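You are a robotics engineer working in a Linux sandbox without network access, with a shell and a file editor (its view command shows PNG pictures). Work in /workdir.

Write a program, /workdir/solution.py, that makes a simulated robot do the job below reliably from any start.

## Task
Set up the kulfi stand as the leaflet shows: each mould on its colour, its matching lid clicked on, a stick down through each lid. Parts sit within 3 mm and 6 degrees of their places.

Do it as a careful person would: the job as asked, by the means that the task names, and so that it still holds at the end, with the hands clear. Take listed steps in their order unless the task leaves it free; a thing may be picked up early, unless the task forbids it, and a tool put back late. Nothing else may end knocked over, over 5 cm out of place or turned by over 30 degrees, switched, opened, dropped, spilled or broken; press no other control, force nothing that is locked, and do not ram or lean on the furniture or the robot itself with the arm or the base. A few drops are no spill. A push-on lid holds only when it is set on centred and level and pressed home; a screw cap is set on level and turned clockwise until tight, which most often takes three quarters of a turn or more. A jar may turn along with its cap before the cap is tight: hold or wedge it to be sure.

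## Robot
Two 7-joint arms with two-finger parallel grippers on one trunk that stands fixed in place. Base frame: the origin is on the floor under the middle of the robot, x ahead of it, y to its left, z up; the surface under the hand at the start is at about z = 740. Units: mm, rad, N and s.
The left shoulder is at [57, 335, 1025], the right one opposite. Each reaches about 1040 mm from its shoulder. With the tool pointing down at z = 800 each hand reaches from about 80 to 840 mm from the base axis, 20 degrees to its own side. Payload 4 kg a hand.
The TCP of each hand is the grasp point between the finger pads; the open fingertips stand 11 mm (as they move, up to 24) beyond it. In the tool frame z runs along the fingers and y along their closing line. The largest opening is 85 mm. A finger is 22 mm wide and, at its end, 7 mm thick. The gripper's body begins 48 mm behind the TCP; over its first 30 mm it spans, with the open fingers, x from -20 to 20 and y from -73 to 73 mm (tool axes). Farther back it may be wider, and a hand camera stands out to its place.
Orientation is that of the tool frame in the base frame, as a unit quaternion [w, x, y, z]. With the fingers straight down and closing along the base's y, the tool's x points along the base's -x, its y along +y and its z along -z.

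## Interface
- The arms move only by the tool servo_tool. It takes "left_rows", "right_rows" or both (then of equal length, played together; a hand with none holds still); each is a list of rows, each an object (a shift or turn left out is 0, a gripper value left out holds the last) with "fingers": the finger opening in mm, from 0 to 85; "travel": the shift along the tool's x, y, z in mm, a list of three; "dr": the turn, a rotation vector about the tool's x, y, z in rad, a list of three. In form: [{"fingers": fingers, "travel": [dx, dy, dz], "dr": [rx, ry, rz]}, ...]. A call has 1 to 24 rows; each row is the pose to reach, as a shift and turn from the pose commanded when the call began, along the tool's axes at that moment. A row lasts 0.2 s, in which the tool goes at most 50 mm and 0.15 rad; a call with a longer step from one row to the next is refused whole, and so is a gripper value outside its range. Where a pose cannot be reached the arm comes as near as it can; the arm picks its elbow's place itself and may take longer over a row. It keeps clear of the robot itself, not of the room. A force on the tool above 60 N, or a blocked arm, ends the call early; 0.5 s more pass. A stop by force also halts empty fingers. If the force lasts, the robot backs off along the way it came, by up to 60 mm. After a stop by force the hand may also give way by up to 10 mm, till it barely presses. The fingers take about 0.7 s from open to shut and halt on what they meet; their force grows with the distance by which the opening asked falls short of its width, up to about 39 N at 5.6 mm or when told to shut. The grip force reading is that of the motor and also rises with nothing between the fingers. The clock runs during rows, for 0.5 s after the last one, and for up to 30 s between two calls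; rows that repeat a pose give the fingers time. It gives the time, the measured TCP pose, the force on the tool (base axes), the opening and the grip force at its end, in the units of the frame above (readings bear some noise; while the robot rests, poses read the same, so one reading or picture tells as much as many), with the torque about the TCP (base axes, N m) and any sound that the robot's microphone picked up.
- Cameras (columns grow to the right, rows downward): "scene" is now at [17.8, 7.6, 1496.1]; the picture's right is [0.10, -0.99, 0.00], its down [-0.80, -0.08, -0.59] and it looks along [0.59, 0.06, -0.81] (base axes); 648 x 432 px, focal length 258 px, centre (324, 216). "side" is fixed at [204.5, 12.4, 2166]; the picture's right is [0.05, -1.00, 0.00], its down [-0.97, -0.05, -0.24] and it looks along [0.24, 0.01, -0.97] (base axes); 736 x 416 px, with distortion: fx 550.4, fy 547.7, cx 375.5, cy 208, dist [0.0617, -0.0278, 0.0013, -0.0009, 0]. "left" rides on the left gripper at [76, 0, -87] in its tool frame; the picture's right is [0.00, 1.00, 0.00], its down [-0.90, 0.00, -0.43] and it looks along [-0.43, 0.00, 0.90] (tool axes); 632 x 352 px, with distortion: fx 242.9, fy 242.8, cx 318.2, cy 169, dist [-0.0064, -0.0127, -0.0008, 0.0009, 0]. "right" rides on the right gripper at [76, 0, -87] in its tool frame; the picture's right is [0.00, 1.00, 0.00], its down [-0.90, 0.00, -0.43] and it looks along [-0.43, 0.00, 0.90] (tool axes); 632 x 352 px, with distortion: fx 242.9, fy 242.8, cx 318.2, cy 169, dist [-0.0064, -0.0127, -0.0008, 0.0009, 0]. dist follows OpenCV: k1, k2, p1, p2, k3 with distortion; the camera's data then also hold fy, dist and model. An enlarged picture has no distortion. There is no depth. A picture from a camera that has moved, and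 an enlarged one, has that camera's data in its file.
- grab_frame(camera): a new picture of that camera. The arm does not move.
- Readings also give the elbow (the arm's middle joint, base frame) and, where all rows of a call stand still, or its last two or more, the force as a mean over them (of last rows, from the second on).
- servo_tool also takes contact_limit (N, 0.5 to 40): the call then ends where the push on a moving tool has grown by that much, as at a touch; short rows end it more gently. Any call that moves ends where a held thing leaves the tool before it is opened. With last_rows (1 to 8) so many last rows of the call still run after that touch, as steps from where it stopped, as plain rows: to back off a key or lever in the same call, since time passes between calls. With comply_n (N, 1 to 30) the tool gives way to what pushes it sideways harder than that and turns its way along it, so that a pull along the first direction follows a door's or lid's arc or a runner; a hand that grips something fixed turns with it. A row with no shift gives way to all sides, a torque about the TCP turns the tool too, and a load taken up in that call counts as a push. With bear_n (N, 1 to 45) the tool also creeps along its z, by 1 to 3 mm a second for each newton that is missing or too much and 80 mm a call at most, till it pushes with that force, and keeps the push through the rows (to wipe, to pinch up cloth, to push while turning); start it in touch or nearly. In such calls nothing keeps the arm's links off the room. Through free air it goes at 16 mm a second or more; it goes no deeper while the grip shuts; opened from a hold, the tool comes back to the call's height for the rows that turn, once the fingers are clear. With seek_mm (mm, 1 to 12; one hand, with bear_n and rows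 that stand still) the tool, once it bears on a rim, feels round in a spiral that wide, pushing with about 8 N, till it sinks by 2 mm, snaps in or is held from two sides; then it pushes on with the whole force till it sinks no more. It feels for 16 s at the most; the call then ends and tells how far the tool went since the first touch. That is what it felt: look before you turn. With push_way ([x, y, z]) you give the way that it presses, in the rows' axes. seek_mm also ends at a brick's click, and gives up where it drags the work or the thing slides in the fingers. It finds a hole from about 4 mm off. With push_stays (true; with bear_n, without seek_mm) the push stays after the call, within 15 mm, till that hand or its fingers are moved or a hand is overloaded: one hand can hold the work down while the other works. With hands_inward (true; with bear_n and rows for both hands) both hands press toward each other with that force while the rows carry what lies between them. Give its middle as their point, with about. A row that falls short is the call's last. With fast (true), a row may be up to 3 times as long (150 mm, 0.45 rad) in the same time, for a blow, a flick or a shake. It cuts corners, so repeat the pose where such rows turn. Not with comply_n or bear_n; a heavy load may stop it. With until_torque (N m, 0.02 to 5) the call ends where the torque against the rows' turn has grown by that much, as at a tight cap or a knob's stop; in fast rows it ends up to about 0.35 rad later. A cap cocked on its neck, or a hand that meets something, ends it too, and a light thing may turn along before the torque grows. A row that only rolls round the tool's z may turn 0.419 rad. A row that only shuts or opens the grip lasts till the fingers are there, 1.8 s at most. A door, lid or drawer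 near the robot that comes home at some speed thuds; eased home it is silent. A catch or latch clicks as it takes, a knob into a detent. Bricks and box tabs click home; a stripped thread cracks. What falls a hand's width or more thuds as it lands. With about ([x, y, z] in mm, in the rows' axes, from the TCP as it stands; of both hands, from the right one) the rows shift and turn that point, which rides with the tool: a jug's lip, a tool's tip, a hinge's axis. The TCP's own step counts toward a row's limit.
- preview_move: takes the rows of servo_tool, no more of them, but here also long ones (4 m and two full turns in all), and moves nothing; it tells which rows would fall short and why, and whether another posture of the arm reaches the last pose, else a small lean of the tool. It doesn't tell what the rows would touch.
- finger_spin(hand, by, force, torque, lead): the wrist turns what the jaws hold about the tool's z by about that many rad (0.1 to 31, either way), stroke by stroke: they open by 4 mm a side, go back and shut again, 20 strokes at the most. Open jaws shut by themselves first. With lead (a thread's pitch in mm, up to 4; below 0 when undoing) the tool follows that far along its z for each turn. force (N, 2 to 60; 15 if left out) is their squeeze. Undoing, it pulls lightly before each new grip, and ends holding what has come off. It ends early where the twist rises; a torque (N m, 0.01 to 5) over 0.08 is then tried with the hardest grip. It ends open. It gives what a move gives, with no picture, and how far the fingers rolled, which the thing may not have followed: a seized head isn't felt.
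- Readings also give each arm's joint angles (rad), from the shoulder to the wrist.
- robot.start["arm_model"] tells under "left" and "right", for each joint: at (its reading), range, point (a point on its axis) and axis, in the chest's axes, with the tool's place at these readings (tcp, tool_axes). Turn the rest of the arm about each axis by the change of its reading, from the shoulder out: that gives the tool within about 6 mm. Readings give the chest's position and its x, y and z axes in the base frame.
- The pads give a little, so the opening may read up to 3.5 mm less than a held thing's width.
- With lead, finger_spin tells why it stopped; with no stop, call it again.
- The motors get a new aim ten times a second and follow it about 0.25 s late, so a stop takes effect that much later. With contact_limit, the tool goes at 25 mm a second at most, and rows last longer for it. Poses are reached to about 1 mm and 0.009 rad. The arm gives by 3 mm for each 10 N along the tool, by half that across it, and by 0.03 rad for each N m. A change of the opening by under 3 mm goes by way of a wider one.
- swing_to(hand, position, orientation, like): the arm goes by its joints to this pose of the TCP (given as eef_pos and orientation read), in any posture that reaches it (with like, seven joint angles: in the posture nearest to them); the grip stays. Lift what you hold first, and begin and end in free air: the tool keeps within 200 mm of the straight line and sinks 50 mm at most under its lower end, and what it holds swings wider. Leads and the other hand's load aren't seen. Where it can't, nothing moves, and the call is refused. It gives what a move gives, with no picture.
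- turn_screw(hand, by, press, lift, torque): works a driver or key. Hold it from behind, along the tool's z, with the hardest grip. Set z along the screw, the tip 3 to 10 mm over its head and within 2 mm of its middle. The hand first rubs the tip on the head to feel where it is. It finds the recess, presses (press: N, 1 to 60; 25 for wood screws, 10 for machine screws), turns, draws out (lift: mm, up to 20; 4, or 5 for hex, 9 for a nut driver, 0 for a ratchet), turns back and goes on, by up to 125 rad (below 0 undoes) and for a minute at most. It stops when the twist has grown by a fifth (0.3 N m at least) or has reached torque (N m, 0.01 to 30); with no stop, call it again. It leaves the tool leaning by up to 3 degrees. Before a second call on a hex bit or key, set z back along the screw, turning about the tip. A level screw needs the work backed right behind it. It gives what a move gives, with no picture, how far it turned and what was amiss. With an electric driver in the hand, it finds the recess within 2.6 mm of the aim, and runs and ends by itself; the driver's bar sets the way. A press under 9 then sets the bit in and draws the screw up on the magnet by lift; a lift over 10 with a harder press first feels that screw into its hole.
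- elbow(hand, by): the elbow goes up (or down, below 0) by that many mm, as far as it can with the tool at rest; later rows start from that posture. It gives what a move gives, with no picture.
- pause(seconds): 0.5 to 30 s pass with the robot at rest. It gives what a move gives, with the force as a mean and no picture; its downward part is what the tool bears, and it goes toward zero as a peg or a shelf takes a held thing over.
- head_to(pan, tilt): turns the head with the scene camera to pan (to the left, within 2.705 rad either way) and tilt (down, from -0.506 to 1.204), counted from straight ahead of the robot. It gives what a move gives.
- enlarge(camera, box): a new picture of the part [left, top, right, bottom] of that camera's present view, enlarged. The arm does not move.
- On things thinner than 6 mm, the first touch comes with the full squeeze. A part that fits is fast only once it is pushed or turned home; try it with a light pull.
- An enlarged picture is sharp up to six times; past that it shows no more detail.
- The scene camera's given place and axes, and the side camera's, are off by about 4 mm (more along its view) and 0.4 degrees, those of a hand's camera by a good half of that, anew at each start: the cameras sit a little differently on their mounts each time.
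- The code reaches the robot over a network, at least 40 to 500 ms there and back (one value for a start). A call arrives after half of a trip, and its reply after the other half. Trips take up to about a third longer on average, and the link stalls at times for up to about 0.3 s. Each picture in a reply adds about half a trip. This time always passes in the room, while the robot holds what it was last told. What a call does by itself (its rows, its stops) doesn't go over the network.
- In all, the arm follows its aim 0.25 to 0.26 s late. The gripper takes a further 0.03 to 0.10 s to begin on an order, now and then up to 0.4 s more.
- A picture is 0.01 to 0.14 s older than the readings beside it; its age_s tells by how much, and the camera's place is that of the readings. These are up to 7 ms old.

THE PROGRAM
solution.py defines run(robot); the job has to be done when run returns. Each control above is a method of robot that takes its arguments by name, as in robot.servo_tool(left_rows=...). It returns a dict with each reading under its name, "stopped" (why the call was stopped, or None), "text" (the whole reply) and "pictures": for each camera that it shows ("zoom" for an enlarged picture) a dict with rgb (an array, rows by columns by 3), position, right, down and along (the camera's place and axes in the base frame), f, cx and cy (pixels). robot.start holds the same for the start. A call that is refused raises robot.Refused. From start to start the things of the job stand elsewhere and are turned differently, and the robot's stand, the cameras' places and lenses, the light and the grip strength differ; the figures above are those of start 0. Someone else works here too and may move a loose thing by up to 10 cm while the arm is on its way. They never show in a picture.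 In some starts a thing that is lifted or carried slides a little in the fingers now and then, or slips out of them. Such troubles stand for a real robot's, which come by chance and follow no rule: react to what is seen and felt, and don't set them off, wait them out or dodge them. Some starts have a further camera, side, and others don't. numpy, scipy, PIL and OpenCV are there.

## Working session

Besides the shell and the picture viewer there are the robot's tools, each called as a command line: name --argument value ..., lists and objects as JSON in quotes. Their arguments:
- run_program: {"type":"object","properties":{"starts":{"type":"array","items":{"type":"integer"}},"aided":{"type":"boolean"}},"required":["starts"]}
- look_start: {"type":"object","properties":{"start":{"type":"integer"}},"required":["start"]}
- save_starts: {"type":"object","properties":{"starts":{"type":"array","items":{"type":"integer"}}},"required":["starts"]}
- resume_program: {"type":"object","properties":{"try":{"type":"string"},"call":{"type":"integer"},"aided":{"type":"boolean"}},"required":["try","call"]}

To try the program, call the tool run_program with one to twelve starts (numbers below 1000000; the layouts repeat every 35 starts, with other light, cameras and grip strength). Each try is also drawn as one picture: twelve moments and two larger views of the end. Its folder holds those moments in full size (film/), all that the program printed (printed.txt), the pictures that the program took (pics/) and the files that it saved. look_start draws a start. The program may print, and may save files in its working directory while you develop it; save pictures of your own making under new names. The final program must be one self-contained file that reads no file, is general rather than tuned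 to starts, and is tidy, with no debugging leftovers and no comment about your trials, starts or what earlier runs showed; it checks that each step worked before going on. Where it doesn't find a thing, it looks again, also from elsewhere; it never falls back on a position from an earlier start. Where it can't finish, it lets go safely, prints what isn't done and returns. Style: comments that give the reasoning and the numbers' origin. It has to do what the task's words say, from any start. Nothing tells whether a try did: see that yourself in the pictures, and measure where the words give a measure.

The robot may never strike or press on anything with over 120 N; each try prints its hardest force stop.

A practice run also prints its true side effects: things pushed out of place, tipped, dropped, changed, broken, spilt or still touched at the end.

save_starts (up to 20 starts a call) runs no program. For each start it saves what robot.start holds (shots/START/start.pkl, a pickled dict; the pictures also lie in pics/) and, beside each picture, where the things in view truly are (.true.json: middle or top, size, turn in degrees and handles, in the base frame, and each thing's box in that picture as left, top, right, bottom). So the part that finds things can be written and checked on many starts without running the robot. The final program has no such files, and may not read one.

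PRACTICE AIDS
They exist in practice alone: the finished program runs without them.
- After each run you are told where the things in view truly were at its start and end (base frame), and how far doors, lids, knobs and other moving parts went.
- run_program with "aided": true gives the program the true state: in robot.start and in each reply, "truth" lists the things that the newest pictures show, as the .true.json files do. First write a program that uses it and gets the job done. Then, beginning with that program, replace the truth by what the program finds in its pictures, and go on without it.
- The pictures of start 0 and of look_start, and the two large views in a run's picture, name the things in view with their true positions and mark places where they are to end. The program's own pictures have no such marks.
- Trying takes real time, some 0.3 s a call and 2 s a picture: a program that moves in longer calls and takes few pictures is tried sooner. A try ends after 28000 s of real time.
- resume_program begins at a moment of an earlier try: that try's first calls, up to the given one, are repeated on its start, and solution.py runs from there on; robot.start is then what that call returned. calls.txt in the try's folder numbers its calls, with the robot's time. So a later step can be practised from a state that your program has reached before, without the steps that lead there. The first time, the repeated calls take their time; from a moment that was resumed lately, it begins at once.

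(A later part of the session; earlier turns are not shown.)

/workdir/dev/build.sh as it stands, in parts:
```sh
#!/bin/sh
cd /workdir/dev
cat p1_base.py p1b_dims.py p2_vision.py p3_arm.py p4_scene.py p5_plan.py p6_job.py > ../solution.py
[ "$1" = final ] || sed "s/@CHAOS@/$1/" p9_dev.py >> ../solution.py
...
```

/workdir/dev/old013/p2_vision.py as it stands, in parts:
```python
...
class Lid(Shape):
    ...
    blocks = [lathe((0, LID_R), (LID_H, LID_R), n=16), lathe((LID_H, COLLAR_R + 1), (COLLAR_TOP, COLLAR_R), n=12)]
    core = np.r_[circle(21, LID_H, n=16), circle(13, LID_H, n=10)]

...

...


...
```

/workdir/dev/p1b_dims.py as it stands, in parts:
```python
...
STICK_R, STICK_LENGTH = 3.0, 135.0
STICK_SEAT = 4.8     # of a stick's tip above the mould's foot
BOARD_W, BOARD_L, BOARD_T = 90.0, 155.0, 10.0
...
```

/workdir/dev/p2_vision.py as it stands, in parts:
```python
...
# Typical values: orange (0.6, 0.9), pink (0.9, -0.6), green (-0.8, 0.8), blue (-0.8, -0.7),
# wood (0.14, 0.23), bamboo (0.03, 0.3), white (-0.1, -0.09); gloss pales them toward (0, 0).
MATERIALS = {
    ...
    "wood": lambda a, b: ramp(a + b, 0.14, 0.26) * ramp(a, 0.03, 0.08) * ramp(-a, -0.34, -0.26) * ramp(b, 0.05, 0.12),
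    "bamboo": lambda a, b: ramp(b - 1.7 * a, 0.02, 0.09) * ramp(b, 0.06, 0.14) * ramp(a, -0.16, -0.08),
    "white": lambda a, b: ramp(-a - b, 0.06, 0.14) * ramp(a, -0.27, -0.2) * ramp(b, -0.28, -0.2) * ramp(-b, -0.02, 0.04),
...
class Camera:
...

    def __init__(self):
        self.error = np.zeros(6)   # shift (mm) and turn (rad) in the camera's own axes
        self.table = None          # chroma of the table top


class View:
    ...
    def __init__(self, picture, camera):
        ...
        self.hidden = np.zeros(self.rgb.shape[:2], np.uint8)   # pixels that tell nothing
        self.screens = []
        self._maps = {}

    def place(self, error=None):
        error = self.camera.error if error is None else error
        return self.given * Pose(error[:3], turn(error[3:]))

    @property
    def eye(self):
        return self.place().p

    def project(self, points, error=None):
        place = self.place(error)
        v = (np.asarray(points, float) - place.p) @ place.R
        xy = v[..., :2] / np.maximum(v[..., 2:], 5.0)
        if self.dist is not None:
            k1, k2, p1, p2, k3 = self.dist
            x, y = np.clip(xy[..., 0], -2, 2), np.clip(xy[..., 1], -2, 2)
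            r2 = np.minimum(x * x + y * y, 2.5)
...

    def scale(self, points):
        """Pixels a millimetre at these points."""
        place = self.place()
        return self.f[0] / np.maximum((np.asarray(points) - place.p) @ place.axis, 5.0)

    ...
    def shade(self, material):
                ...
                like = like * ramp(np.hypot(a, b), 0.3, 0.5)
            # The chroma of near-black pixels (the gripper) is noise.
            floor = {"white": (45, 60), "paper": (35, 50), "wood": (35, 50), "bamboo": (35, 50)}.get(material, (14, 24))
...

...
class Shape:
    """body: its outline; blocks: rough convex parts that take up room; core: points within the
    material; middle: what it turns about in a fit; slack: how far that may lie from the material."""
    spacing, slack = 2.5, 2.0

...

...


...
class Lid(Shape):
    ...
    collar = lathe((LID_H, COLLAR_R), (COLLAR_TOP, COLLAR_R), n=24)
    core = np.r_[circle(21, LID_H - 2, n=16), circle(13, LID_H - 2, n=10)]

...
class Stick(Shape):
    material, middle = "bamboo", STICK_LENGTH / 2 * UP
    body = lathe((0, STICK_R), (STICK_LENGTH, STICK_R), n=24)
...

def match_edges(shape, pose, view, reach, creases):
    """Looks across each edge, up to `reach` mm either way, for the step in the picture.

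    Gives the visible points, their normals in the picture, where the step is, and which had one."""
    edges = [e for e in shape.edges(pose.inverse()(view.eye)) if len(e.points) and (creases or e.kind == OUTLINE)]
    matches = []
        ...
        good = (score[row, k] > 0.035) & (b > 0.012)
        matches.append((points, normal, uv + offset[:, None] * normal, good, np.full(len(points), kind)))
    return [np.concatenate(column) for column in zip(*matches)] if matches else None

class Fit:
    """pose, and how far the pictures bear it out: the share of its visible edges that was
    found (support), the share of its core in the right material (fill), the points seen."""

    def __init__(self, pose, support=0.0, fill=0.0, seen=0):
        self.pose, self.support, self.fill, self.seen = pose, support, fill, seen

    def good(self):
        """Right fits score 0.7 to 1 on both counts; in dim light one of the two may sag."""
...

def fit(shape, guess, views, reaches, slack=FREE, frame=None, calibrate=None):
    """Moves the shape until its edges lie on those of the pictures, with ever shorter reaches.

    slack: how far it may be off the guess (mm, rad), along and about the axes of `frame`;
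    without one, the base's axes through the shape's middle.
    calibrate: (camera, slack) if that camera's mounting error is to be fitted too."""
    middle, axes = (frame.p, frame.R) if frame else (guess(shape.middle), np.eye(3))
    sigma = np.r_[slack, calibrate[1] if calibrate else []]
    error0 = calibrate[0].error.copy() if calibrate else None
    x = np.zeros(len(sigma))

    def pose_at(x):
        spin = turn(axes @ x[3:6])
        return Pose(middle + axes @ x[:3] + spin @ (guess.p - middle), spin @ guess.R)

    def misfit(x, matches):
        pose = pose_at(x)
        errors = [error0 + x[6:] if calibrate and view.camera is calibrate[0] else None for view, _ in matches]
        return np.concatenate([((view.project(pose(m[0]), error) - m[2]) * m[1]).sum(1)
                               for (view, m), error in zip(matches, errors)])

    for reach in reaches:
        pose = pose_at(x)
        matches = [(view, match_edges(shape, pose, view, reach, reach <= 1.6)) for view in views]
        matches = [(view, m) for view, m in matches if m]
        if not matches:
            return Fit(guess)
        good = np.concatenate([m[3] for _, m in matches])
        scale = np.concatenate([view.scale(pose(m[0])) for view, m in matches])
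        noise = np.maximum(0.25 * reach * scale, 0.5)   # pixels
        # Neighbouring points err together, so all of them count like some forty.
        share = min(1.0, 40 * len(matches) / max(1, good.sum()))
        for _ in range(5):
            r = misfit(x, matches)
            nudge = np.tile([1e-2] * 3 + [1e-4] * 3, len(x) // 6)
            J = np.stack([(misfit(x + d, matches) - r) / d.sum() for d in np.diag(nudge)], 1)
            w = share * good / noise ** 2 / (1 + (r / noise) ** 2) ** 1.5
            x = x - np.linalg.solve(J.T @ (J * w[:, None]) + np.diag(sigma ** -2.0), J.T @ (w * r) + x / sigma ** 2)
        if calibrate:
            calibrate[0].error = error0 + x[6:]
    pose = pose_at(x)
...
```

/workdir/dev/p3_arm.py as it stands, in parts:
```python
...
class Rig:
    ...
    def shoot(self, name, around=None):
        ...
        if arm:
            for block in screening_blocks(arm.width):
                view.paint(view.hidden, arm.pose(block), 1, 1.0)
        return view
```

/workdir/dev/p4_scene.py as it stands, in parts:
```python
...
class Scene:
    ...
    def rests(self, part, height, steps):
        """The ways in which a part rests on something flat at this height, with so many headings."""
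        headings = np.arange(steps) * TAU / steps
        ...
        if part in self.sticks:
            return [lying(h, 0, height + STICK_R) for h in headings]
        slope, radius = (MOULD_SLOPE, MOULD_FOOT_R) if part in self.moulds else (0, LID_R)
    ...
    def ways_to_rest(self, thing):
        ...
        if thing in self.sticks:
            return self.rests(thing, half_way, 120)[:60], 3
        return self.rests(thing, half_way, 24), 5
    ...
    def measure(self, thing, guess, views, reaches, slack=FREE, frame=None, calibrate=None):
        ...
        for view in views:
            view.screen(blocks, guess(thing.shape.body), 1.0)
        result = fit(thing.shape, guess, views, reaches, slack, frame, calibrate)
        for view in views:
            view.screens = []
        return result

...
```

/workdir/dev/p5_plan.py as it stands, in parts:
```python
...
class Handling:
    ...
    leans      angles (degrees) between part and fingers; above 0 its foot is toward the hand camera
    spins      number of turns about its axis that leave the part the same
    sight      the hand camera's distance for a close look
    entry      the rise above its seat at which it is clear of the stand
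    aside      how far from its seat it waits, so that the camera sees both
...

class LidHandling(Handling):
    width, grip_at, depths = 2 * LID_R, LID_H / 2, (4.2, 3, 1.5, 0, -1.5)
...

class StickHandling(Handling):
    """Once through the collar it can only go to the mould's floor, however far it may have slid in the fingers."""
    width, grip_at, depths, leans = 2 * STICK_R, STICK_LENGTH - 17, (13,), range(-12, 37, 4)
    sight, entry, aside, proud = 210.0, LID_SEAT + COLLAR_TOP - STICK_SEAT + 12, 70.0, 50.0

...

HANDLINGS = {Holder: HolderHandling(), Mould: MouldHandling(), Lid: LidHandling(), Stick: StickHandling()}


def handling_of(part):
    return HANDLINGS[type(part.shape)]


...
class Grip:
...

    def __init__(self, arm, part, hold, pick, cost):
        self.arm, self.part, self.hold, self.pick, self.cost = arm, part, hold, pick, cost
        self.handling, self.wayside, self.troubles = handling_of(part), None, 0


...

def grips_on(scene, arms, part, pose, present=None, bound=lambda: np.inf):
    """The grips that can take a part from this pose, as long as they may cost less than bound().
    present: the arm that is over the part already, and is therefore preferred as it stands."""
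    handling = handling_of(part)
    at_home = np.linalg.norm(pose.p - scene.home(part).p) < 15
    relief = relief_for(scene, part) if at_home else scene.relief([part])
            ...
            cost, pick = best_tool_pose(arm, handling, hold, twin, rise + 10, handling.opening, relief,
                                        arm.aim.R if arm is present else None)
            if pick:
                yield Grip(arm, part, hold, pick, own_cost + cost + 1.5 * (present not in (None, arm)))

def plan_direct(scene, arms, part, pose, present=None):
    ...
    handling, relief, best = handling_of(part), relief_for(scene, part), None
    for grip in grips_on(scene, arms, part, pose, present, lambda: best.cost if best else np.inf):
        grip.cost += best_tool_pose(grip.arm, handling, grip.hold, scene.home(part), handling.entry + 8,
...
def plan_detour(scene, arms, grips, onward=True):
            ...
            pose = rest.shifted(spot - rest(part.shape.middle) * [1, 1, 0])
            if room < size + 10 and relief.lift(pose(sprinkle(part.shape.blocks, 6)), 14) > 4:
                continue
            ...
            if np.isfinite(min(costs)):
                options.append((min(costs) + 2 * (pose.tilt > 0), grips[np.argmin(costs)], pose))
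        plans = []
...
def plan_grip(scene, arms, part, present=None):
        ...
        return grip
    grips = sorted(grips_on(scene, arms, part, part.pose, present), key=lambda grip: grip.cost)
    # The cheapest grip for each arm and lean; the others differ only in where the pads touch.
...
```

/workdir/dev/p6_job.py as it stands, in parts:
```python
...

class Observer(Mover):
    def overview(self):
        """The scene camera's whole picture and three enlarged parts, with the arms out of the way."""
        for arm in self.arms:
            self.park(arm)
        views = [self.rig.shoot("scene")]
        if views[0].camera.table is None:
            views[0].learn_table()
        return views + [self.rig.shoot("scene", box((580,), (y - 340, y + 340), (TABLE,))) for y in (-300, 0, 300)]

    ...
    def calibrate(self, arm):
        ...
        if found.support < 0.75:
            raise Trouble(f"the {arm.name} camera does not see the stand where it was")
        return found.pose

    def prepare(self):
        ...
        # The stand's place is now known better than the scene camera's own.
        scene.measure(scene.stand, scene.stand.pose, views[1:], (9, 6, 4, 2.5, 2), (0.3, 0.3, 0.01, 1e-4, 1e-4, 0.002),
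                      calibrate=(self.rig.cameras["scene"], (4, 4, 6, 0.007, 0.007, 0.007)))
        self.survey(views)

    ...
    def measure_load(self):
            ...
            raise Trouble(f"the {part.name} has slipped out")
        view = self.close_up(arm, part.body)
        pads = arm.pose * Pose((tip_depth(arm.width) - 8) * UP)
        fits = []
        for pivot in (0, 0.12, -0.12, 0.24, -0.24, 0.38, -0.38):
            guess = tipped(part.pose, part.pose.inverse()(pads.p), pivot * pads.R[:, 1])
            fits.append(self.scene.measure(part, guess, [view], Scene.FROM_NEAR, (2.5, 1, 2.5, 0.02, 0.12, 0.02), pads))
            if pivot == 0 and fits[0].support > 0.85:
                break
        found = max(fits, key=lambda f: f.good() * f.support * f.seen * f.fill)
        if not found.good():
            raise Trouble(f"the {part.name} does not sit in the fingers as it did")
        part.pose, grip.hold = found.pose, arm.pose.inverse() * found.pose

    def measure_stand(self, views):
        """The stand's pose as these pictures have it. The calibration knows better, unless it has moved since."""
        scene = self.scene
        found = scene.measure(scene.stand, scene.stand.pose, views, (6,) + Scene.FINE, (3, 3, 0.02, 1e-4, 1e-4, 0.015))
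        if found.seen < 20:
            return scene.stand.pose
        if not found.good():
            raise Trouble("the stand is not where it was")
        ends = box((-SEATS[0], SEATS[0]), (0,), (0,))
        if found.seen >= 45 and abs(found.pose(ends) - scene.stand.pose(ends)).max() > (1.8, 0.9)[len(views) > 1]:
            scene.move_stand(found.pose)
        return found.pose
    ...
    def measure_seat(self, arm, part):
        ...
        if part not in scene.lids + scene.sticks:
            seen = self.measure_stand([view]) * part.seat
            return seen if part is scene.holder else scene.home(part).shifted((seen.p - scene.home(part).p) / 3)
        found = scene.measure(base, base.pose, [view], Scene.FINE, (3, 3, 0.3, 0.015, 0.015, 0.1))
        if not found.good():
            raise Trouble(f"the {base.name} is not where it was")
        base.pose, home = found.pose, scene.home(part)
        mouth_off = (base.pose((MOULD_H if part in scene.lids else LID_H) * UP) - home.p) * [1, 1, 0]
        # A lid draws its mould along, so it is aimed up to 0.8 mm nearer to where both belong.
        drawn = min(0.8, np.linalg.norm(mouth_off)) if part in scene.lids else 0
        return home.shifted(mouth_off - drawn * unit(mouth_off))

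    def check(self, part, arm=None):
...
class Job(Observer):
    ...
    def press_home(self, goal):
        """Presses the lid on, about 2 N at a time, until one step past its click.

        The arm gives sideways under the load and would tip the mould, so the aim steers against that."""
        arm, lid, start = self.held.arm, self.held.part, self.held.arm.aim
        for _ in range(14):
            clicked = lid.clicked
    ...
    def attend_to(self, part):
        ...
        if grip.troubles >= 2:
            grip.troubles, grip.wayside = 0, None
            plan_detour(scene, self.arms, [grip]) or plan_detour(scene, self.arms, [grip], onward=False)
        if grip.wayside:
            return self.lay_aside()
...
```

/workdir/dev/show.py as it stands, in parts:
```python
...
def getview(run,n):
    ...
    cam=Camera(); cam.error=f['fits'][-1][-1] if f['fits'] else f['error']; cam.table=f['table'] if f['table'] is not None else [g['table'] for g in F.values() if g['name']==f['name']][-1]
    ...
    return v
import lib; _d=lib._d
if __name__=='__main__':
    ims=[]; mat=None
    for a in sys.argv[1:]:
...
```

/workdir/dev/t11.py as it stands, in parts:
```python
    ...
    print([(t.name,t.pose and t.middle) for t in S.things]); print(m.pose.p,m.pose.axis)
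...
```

```bash
cd /workdir/dev; mkdir -p old015; cp p*.py old015/; python3 - <<'E'
import re
def sub(f,a,b,n=1):
    s=open(f).read(); assert s.count(a)>=1,(f,a); assert n==0 or s.count(a)==n,(f,a,s.count(a)); open(f,'w').write(s.replace(a,b))
V='p2_vision.py'
sub(V,'''# wood (0.14, 0.23), bamboo (0.03, 0.3), white''','''# wood (0.14, 0.19), bamboo (0.09, 0.26), white''')
sub(V,'''    "bamboo": lambda a, b: ramp(b - 1.7 * a, 0.02, 0.09) * ramp(b, 0.06, 0.14) * ramp(a, -0.16, -0.08),''',
'''    "bamboo": lambda a, b: ramp(b - 0.7 * a, 0.04, 0.1) * ramp(b, 0.06, 0.14) * ramp(-abs(a - 0.07), -0.22, -0.15),''')
sub(V,'''        self.screens = []
        self._maps = {}''','''        self.wooden = self.hidden.copy()                       # pixels with a board behind them
        self.screens = []
        self._maps = {}''')
sub(V,'''            # The chroma of near-black pixels''','''            if material == "bamboo" and self.wooden.any():   # it is only a little yellower than the boards
                yellow = b - 1.4 * a
                wood = min(np.median(yellow[self.wooden > 0]), 0.03)
                like = np.where(self.wooden, like * ramp(yellow - wood, 0.035, 0.08), like)
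            # The chroma of near-black pixels''')
sub(V,'''    material; middle: what it turns about in a fit; slack: how far that may lie from the material."""
    spacing, slack = 2.5, 2.0''','''    material; middle: what it turns about in a fit; slack: how far that may lie from the material;
    swell: by how many pixels its outline may seem too wide or narrow without that telling its distance."""
    spacing, slack, swell = 2.5, 2.0, 0.0''')
sub(V,'''circle(21, LID_H - 2, n=16), circle(13, LID_H - 2, n=10)]''','''circle(21, LID_H, n=16), circle(13, LID_H, n=10)]''')
sub(V,'''    material, middle = "bamboo", STICK_LENGTH / 2 * UP''','''    material, middle, swell = "bamboo", STICK_LENGTH / 2 * UP, 1.0''')
sub(V,'''    found (support), the share of its core in the right material (fill), the points seen."""

    def __init__(self, pose, support=0.0, fill=0.0, seen=0):
        self.pose, self.support, self.fill, self.seen = pose, support, fill, seen
''','''    found (support), the share of its core in the right material (fill), the points seen.
    error: that of the camera which was calibrated along with it."""

    def __init__(self, pose, support=0.0, fill=0.0, seen=0, error=None):
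        self.pose, self.support, self.fill, self.seen, self.error = pose, support, fill, seen, error
''')
s=open(V).read()
i=s.index('def match_edges'); 
s=s.replace('''def match_edges(shape, pose, view, reach, creases):
    """Looks across each edge, up to `reach` mm either way, for the step in the picture.

    Gives the visible points, their normals in the picture, where the step is, and which had one."""
''','''def match_edges(shape, pose, view, reach, creases):
    """Looks across each edge, up to `reach` mm either way, for the step in the picture.

    Gives the visible points, their normals in the picture, where the step is, and which had one."""
''')
j=s.index('def fit(shape')
s=s[:j]+'''def fit(shape, guess, views, reaches, slack=FREE, frame=None, calibrate=None):
    """Moves the shape until its edges lie on those of the pictures, with ever shorter reaches.

    slack: how far it may be off the guess (mm, rad), along and about the axes of `frame`;
    without one, the base's axes through the shape's middle.
    calibrate: (camera, slack) if that camera's mounting error is to be fitted too."""
    middle, axes = (frame.p, frame.R) if frame else (guess(shape.middle), np.eye(3))
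    camera, camera_slack = calibrate or (Camera(), ())
    sigma, error = np.r_[slack, camera_slack], camera.error
    x = np.zeros(len(sigma))

    def apply(x):
        """The pose that these numbers stand for; they set the camera's error too."""
        if calibrate:
            camera.error = error + x[6:]
        spin = turn(axes @ x[3:6])
        return Pose(middle + axes @ x[:3] + spin @ (guess.p - middle), spin @ guess.R)

    def misfit(x, matches):
        pose, parts = apply(x), []
        for view, (points, normals, steps, good) in matches:
            r = ((view.project(pose(points)) - steps) * normals).sum(1)
            parts.append(r - np.clip(r[good].sum() / max(1, good.sum()), -shape.swell, shape.swell))
        return np.concatenate(parts)

    for reach in reaches:
        pose = apply(x)
        matches = [(view, match_edges(shape, pose, view, reach, reach <= 1.6)) for view in views]
        matches = [(view, m) for view, m in matches if m]
        if not matches:
            camera.error = error
            return Fit(guess, error=error)
        good = np.concatenate([m[3] for _, m in matches])
        scale = np.concatenate([view.scale(pose(m[0])) for view, m in matches])
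        noise = np.maximum(0.25 * reach * scale, 0.5)   # pixels
        # Neighbouring points err together, so all of them count like some forty.
        share = min(1.0, 40 * len(matches) / max(1, good.sum()))
        for _ in range(5):
            r = misfit(x, matches)
            nudge = np.tile([1e-2] * 3 + [1e-4] * 3, len(x) // 6)
            J = np.stack([(misfit(x + d, matches) - r) / d.sum() for d in np.diag(nudge)], 1)
            w = share * good / noise ** 2 / (1 + (r / noise) ** 2) ** 1.5
            x = x - np.linalg.solve(J.T @ (J * w[:, None]) + np.diag(sigma ** -2.0), J.T @ (w * r) + x / sigma ** 2)
    close = good & (abs(misfit(x, matches)) < np.maximum(0.4 * scale, 1.1))
    pose = apply(x)
    filled = np.concatenate([view.read(view.shade(material), view.project(pose(core)), 0)[view.sees(pose(core))]
                             for view in views for material, core in shape.cores()])
    found = Fit(pose, close.mean(), (filled if len(filled) else close).mean(), len(close), camera.error)
    camera.error = error
    return found
'''
s=s.replace("uv + offset[:, None] * normal, good, np.full(len(points), kind)))","uv + offset[:, None] * normal, good))")
s=s.replace('''    def place(self, error=None):
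        error = self.camera.error if error is None else error
        return self.given * Pose(error[:3], turn(error[3:]))

    @property
    def eye(self):
        return self.place().p

    def project(self, points, error=None):
        place = self.place(error)
''','''    @property
    def place(self):
        return self.given * Pose(self.camera.error[:3], turn(self.camera.error[3:]))

    @property
    def eye(self):
        return self.place.p

    def project(self, points):
        place = self.place
''').replace("place = self.place()\n","place = self.place\n")
open(V,'w').write(s)

A='p3_arm.py'
sub(A,'''        if arm:
            for block in screening_blocks(arm.width):
                view.paint(view.hidden, arm.pose(block), 1, 1.0)
        return view''','''        for hand in [arm] if arm else self.arms.values():
            for block in screening_blocks(hand.width) + ([] if arm else WRIST_BLOCKS):
                view.paint(view.hidden, hand.pose(block), 1, 1.0)
        return view''')
sub('p1b_dims.py','STICK_SEAT = 4.8 ','STICK_SEAT = 4.3 ')

P='p5_plan.py'
sub(P,'''    spins      number of turns about its axis that leave the part the same
''','''    spins      number of turns about its axis that leave the part the same
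    play       the gap on either side as the fingers come down
''')
sub(P,'''    def __init__(self):
        self.opening, self.release = self.width + 16, self.width + 10
''','''    def __init__(self, play=8.0):
        self.opening, self.release = self.width + 2 * play, self.width + 2 * min(play, 5.0)
''')
sub(P,'''class LidHandling(Handling):''','''class ConeHandling(MouldHandling):
    """For a mould that lies with its mouth too near to something. The pads' upper edges bear on the cone."""
    depths, leans = (9, 4), (60, 75, 90, 105, 120)

    def __init__(self, grip_at):
        self.grip_at, self.width = grip_at, 2 * (MOULD_FOOT_R + np.tan(MOULD_SLOPE) * (grip_at + 11))
        super().__init__(play=4.0)


class LidHandling(Handling):''')
sub(P,'''class StickHandling(Handling):
    """Once through the collar it can only go to the mould's floor, however far it may have slid in the fingers."""
''','''class CollarHandling(LidHandling):
    """For a lid with no room round its rim."""
    width, grip_at, depths = 2 * COLLAR_R, (LID_H + COLLAR_TOP) / 2, (3, 1)
    leans, shifts = range(-36, 37, 12), (0, 7, -7)


class StickHandling(Handling):
''')
sub(P,"STICK_SEAT + 12, 70.0, 50.0","STICK_SEAT + 12, 70.0, 10.0")
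sub(P,'''HANDLINGS = {Holder: HolderHandling(), Mould: MouldHandling(), Lid: LidHandling(), Stick: StickHandling()}


def handling_of(part):
    return HANDLINGS[type(part.shape)]
''','''# The first is the one that sets a part in; the others are makeshifts to get it out of a tight spot.
HANDLINGS = {Holder: [HolderHandling(), HolderHandling(3.5)],
             Mould: [MouldHandling(), MouldHandling(3.5), ConeHandling(45), ConeHandling(28), ConeHandling(12)],
             Lid: [LidHandling(), CollarHandling(), LidHandling(3.5)],
             Stick: [StickHandling(), StickHandling(3.0)]}


def handling_of(part):
    return HANDLINGS[type(part.shape)][0]
''')
sub(P,'''    def __init__(self, arm, part, hold, pick, cost):
        self.arm, self.part, self.hold, self.pick, self.cost = arm, part, hold, pick, cost
        self.handling, self.wayside, self.troubles = handling_of(part), None, 0
''','''    def __init__(self, arm, part, handling, hold, pick, cost):
        self.arm, self.part, self.handling, self.hold, self.pick = arm, part, handling, hold, pick
        self.cost, self.wayside, self.troubles = cost, None, 0
''')
sub(P,'''def grips_on(scene, arms, part, pose, present=None, bound=lambda: np.inf):''','''def grips_on(scene, arms, part, pose, handling, present=None, bound=lambda: np.inf):''')
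sub(P,'''    handling = handling_of(part)
    at_home =''','''    at_home =''')
sub(P,'''                                        arm.aim.R if arm is present else None)
            if pick:
                yield Grip(arm, part, hold, pick,''','''                                        arm.aim.R if arm is present else None, handling is handling_of(part))
            if pick:
                yield Grip(arm, part, handling, hold, pick,''')
sub(P,"grips_on(scene, arms, part, pose, present, lambda","grips_on(scene, arms, part, pose, handling, present, lambda")
sub(P,'''                options.append((min(costs) + 2 * (pose.tilt > 0), grips[np.argmin(costs)], pose))''',
'''                awkward = 8 * pose.axis[2] if part in scene.sticks else 2 * (pose.tilt > 0)   # a stick topples
                options.append((min(costs) + awkward, grips[np.argmin(costs)], pose))''')
s=open(P).read(); j=s.index('    grips = sorted(grips_on(scene, arms, part, part.pose, present)')
s=s[:j]+'''    for handling in HANDLINGS[type(part.shape)]:
        # The cheapest grip for each arm and lean; the others differ only in where the pads touch.
        varied = {}
        for grip in sorted(grips_on(scene, arms, part, part.pose, handling, present), key=lambda grip: grip.cost):
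            varied.setdefault((grip.arm, *grip.hold.axis.round(2)), grip)
        grip = varied and plan_detour(scene, arms, list(varied.values())[:14])
        if grip:
            return grip
    return None
'''
open(P,'w').write(s)

S='p4_scene.py'
sub(S,'''        """The ways in which a part rests on something flat at this height, with so many headings."""''','''        """The ways in which a part can be put on something flat at this height, with so many headings."""''')
sub(S,'''            return [lying(h, 0, height + STICK_R) for h in headings]''','''            return [lying(h, slope, height + STICK_R) for slope in (0, 0.5, 1.0) for h in headings]''')
sub(S,'''            return self.rests(thing, half_way, 120)[:60], 3''','''            return [lying(h, 0, half_way + STICK_R) for h in np.arange(60) * np.pi / 60], 3''')

J='p6_job.py'
sub(J,'''class Observer(Mover):
''','''class Observer(Mover):
    def shoot(self, camera, around=None):
        view = self.rig.shoot(camera, around)
        for board in self.scene.boards:
            for block in board.blocks():
                view.paint(view.wooden, block, 1, 2.0)
        return view

''')
s=open(J).read(); k=s.index('    def overview'); s=s[:k]+s[k:].replace('self.rig.shoot(','self.shoot('); open(J,'w').write(s)
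sub(J,'''            raise Trouble(f"the {arm.name} camera does not see the stand where it was")
        return found.pose''','''            raise Trouble(f"the {arm.name} camera does not see the stand where it was")
        camera.error = found.error
        return found.pose''')
sub(J,'''        scene.measure(scene.stand, scene.stand.pose, views[1:], (9, 6, 4, 2.5, 2), (0.3, 0.3, 0.01, 1e-4, 1e-4, 0.002),
                      calibrate=(self.rig.cameras["scene"], (4, 4, 6, 0.007, 0.007, 0.007)))
''','''        camera = self.rig.cameras["scene"]
        camera.error = scene.measure(scene.stand, scene.stand.pose, views[1:], Scene.FROM_AFAR,
                                     (0.3, 0.3, 0.01, 1e-4, 1e-4, 0.002),
                                     calibrate=(camera, (4, 4, 6, 0.007, 0.007, 0.007))).error
''')
s=open(J).read(); a=s.index('        view = self.close_up(arm, part.body)\n        pads'); b=s.index('    def measure_stand')
s=s[:a]+'''        pads = arm.pose * Pose((tip_depth(arm.width) - 8) * UP)
        guesses = [tipped(part.pose, part.pose.inverse()(pads.p), pivot * pads.R[:, 1])
                   for pivot in (0, 0.12, -0.12, 0.24, -0.24, 0.38, -0.38)]
        sweep = np.concatenate([guess(part.shape.body) for guess in guesses])
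        views = [self.close_up(arm, sweep)]
        if part in self.scene.sticks:   # one camera can't tell whether its tip has slid or swung
            views.append(self.shoot("scene", sweep))
        loose_camera = (self.rig.cameras["scene"], (1.2, 1.2, 1.2, 1e-4, 1e-4, 1e-4))   # what calibration leaves
        while views:
            fits = []
            for guess in guesses:
                fits.append(self.scene.measure(part, guess, views, Scene.FROM_NEAR,
                                               (2.5, 1, 2.5 * len(views), 0.02, 0.12, 0.02), pads, loose_camera))
                if fits[0].good() and fits[0].support > 0.85:
                    break
            found = max(fits, key=lambda f: f.support ** 2 * f.seen * (1 + f.fill))
            if found.good():
                part.pose, grip.hold = found.pose, arm.pose.inverse() * found.pose
                return
            views.pop()
        raise Trouble(f"the {part.name} does not sit in the fingers as it did")

'''+s[b:]
open(J,'w').write(s)
sub(J,'''        """The stand's pose as these pictures have it. The calibration knows better, unless it has moved since."""''',
'''        """The stand's pose as these pictures have it. The calibration knows better, unless two agree that it has moved."""''')
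sub(J,'''        if found.seen >= 45 and abs(found.pose(ends) - scene.stand.pose(ends)).max() > (1.8, 0.9)[len(views) > 1]:''',
'''        if len(views) > 1 and found.seen >= 100 and abs(found.pose(ends) - scene.stand.pose(ends)).max() > 1.5:''')
sub(J,'''            seen = self.measure_stand([view]) * part.seat
            return seen if part is scene.holder else scene.home(part).shifted((seen.p - scene.home(part).p) / 3)
''','''            seen = self.measure_stand([view]) * part.seat
            off = seen.p - scene.home(part).p
            # Under the holder little of the stripes shows: a small difference is mostly the picture's.
            return seen if part is scene.holder or np.linalg.norm(off) > 2.5 else seen.shifted(-2 / 3 * off)
''')
sub(J,'''        mouth_off = (base.pose((MOULD_H if part in scene.lids else LID_H) * UP) - home.p) * [1, 1, 0]
        # A lid draws its mould along, so it is aimed up to 0.8 mm nearer to where both belong.
        drawn = min(0.8, np.linalg.norm(mouth_off)) if part in scene.lids else 0
        return home.shifted(mouth_off - drawn * unit(mouth_off))
''','''        return home.shifted((base.pose((MOULD_H if part in scene.lids else LID_H) * UP) - home.p) * [1, 1, 0])
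''')
sub(J,'''        """Presses the lid on, about 2 N at a time, until one step past its click.

        The arm gives sideways under the load and would tip the mould, so the aim steers against that."""
        arm, lid, start = self.held.arm, self.held.part, self.held.arm.aim
''','''        """Draws the mould to the middle of its seat by the lid, and presses that on, about 2 N at a time,
        until one step past its click. The arm gives sideways under the load and would tip the mould,
        so the aim steers against that."""
        arm, lid, hold = self.held.arm, self.held.part, self.held.hold
        goal = goal.shifted((self.scene.home(lid).p - goal(hold.p)) * [1, 1, 0])
        arm.settle(goal, hold.p)
        start = arm.aim
''')
sub(J,'''            grip.troubles, grip.wayside = 0, None
            plan_detour(scene, self.arms, [grip]) or plan_detour(scene, self.arms, [grip], onward=False)
''','''            grip.troubles = 0
            if not plan_detour(scene, self.arms, [grip]):
                plan_detour(scene, self.arms, [grip], onward=False)
''')
E
grep -n "place(" p*.py lib.py show.py; ./build.sh
```

```text
p2_vision.py:58:    def place(self):
2187 ../solution.py
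```

```bash
cd /workdir/dev; python3 - <<'E'
def sub(f,a,b,n=1):
    s=open(f).read(); assert s.count(a)>=1,(f,a); assert n==0 or s.count(a)==n,(f,a,s.count(a)); open(f,'w').write(s.replace(a,b))
sub('p5_plan.py','''            if room < size + 10 and relief.lift(''','''            topples = part in scene.sticks and pose.axis[2] > 0.1
            if (topples and onward) or room < size + 10 and relief.lift(''')
sub('p5_plan.py','''                awkward = 8 * pose.axis[2] if part in scene.sticks else 2 * (pose.tilt > 0)   # a stick topples
                options.append((min(costs) + awkward, grips[np.argmin(costs)], pose))''','''                awkward = 2 * (pose.tilt > 0) + 8 * topples * pose.axis[2]
                options.append((min(costs) + awkward, grips[np.argmin(costs)], pose))''')
sub('p5_plan.py','''            if (topples and onward) or room < size + 10 and relief.lift(pose(sprinkle(part.shape.blocks, 6)), 14) > 4:
''','''            crowded = room < size + 10 and relief.lift(pose(sprinkle(part.shape.blocks, 6)), 14) > 4
            if crowded or (topples and onward):
''')
sub('show.py',"v.name=f['name']\n","""v.name=f['name']
    for k,sh in ((2,SH['board with sockets']),(3,SH['board with rings'])):
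        if f.get('scene') and f['scene'][k]:
            for b in sh.blocks: v.paint(v.wooden,Pose(*f['scene'][k])(b),1,2.0)
""")
E
sed -i 's/grips_on(S,arms,m,m.pose)/grips_on(S,arms,m,m.pose,HANDLINGS[Mould][3])/' t11.py
cat >> t11.py <<'E'
    import time; t=time.time(); g=plan_grip(S,arms,m); print(time.time()-t,g.handling.grip_at,g.wayside.p,g.wayside.axis,g.cost)
E
python3 t11.py | tail -12
cat > /tmp/c2.py <<'E'
import sys,os; sys.path.insert(0,'/workdir/dev'); os.chdir('/workdir/dev')
from t11 import *
import time
F=pickle.load(open('../runs/015_start3/fits.pkl','rb')); ns=[f['n'] for f in F if 370<f['n']<425]; print(ns)
S=scene_at('015_start3',372); k=S.sticks[2]
for a,b in list(zip(ns[::2],ns[1::2]))[:4]:
    V=[getview('015_start3',n) for n in (a,b)]; t=time.time()
    spot=np.array([575,20,780.]) if a==ns[0] else V[0].place(330*UP)
    p=S.locate_freely(k,V,spot,190); print(a,b,spot,p and (p(Stick.middle),p.axis),time.time()-t)
E
python3 /tmp/c2.py
```

```text
[('stand', array([576.87,  -0.15, 750.7 ])), ('leaflet', array([768.65,  -0.02, 740.  ])), ('board with sockets', array([614.13, 270.24, 750.  ])), ('board with rings', array([ 615.87, -275.29,  750.  ])), ('holder', array([577.36,   0.18, 800.61])), ('orange mould', array([576.87,  93.32, 793.8 ])), ('green mould', array([577.31,  31.78, 793.49])), ('pink mould', array([577.22, -31.65, 793.72])), ('blue mould', array([ 654.72, -123.12,  756.07])), ('orange lid', array([ 444.91, -154.39,  746.01])), ('green lid', array([ 794.74, -350.22,  750.94])), ('pink lid', array([ 485.93, -379.13,  755.83])), ('blue lid', array([ 429.73, -294.34,  745.89])), ('stick for the orange mould', array([513.95, 195.34, 817.5 ])), ('stick for the green mould', array([588.15, 211.75, 817.5 ])), ('stick for the pink mould',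 array([662.36, 228.16, 817.5 ])), ('stick for the blue mould', array([736.56, 244.58, 817.5 ]))]
[ 673.07 -161.04  750.43] [-0.43  0.89  0.13]
6
right 12.7 [-1.  0. -0.] [28.    0.   14.75] [-0.24  0.03 -0.97]
right 7.1 [-1.  0. -0.] [28.    0.   19.75] [-0.24  0.03 -0.97]
right 12.0 [-0.97  0.    0.26] [27.05  0.    7.51] [-0.19  0.33 -0.92]
right 7.4 [-0.97  0.    0.26] [27.05  0.   12.51] [-0.19  0.33 -0.92]
right 12.9 [-0.87  0.    0.5 ] [24.25  0.    0.75] [-0.29  0.54 -0.79]
right 7.6 [-0.87  0.    0.5 ] [24.25  0.    5.75] [-0.29  0.54 -0.79]
<lib.Grip object at 0x7f2fe4212470>
1.9014828205108643 45 [411.08  36.5  751.85] [-0.5  -0.86  0.13] 8.78466348564476
[373, 376, 380, 383, 385, 388, 390, 394, 396, 400, 404, 407, 409, 412, 415, 418, 421, 424]
373 376 [575.  20. 780.] (array([636.85,  15.45, 754.39]), array([-1.  , -0.04,  0.07])) 2.651956081390381
380 383 [ 398.49 -479.73  779.39] None 0.15862226486206055
385 388 [ 702.66 -480.95  780.34] None 0.5075156688690186
390 394 [ 701.14 -162.29  780.11] (array([671.66,  18.56, 746.83]), array([-1.  , -0.03,  0.02])) 2.6359241008758545
```

```bash
cd /workdir/dev; python3 - <<'E'
def sub(f,a,b,n=1):
    s=open(f).read(); assert s.count(a)>=1,(f,a); assert n==0 or s.count(a)==n,(f,a,s.count(a)); open(f,'w').write(s.replace(a,b))
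sub('p2_vision.py','''class Fit:
''','''def slid_into_place(pose, views):
    """A stick's sides fit anywhere along its line. Gives the pose on that line that takes in most bamboo."""
    s = np.arange(-STICK_LENGTH, 2 * STICK_LENGTH)
    line = pose(s[:, None] * UP)
    votes = sum(view.sees(line) * (view.read(view.shade("bamboo"), view.project(line), 0) - 0.4) for view in views)
    shifts = s[:len(s) - int(STICK_LENGTH) + 1]
    totals = np.convolve(votes, np.ones(int(STICK_LENGTH)), "valid") - 0.02 * abs(shifts)
    return pose.shifted(shifts[totals.argmax()] * pose.axis)


class Fit:
''')
S='p4_scene.py'
sub(S,'''        result = fit(thing.shape, guess, views, reaches, slack, frame, calibrate)
''','''        result = fit(thing.shape, guess, views, reaches, slack, frame, calibrate)
        if thing in self.sticks and result.pose.tilt > np.pi / 4 and not frame:
            result = fit(thing.shape, slid_into_place(result.pose, views), views, reaches[1:], slack)
''')
sub(S,'''            view.screen(blocks, guess(thing.shape.body), 1.0)''','''            view.screen(blocks, guess(2 * thing.shape.body - thing.shape.middle), 1.0)''')
E
cat >> /tmp/c2.py <<'E'
    if p: ims=globals().setdefault('ims',[]); ims+= sum([[draw(v,[(k.shape,p)]),v.shade('bamboo')] for v in V],[])
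sheet(ims,2)
E
python3 /tmp/c2.py
```

```text
[373, 376, 380, 383, 385, 388, 390, 394, 396, 400, 404, 407, 409, 412, 415, 418, 421, 424]
373 376 [575.  20. 780.] (array([670.82,  16.93, 751.36]), array([-0.99, -0.05,  0.1 ])) 3.131962299346924
380 383 [ 398.49 -479.73  779.39] None 0.1546769142150879
385 388 [ 702.66 -480.95  780.34] None 0.5494744777679443
390 394 [ 701.14 -162.29  780.11] (array([672.31,  18.16, 749.56]), array([ 0.99,  0.04, -0.1 ])) 2.996208906173706
```

View /tmp/a.png

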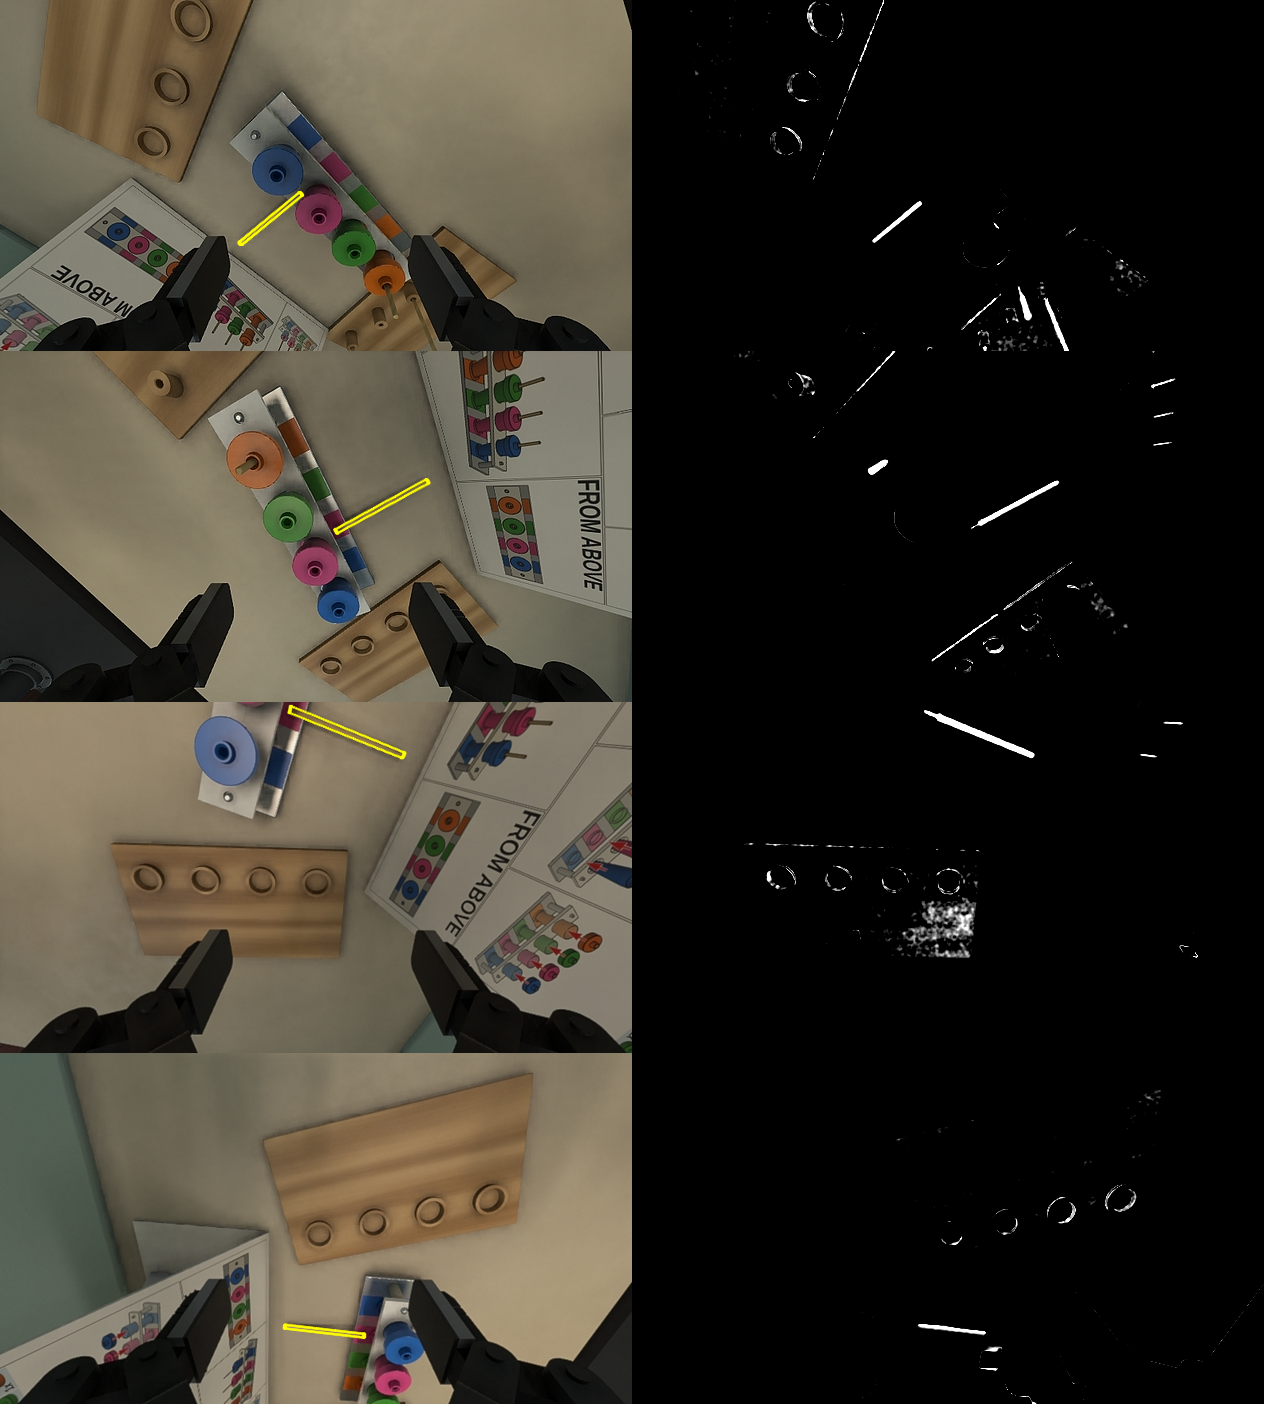

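```bash
cd /workdir/dev; ./build.sh
```

```text
2201 ../solution.py
```

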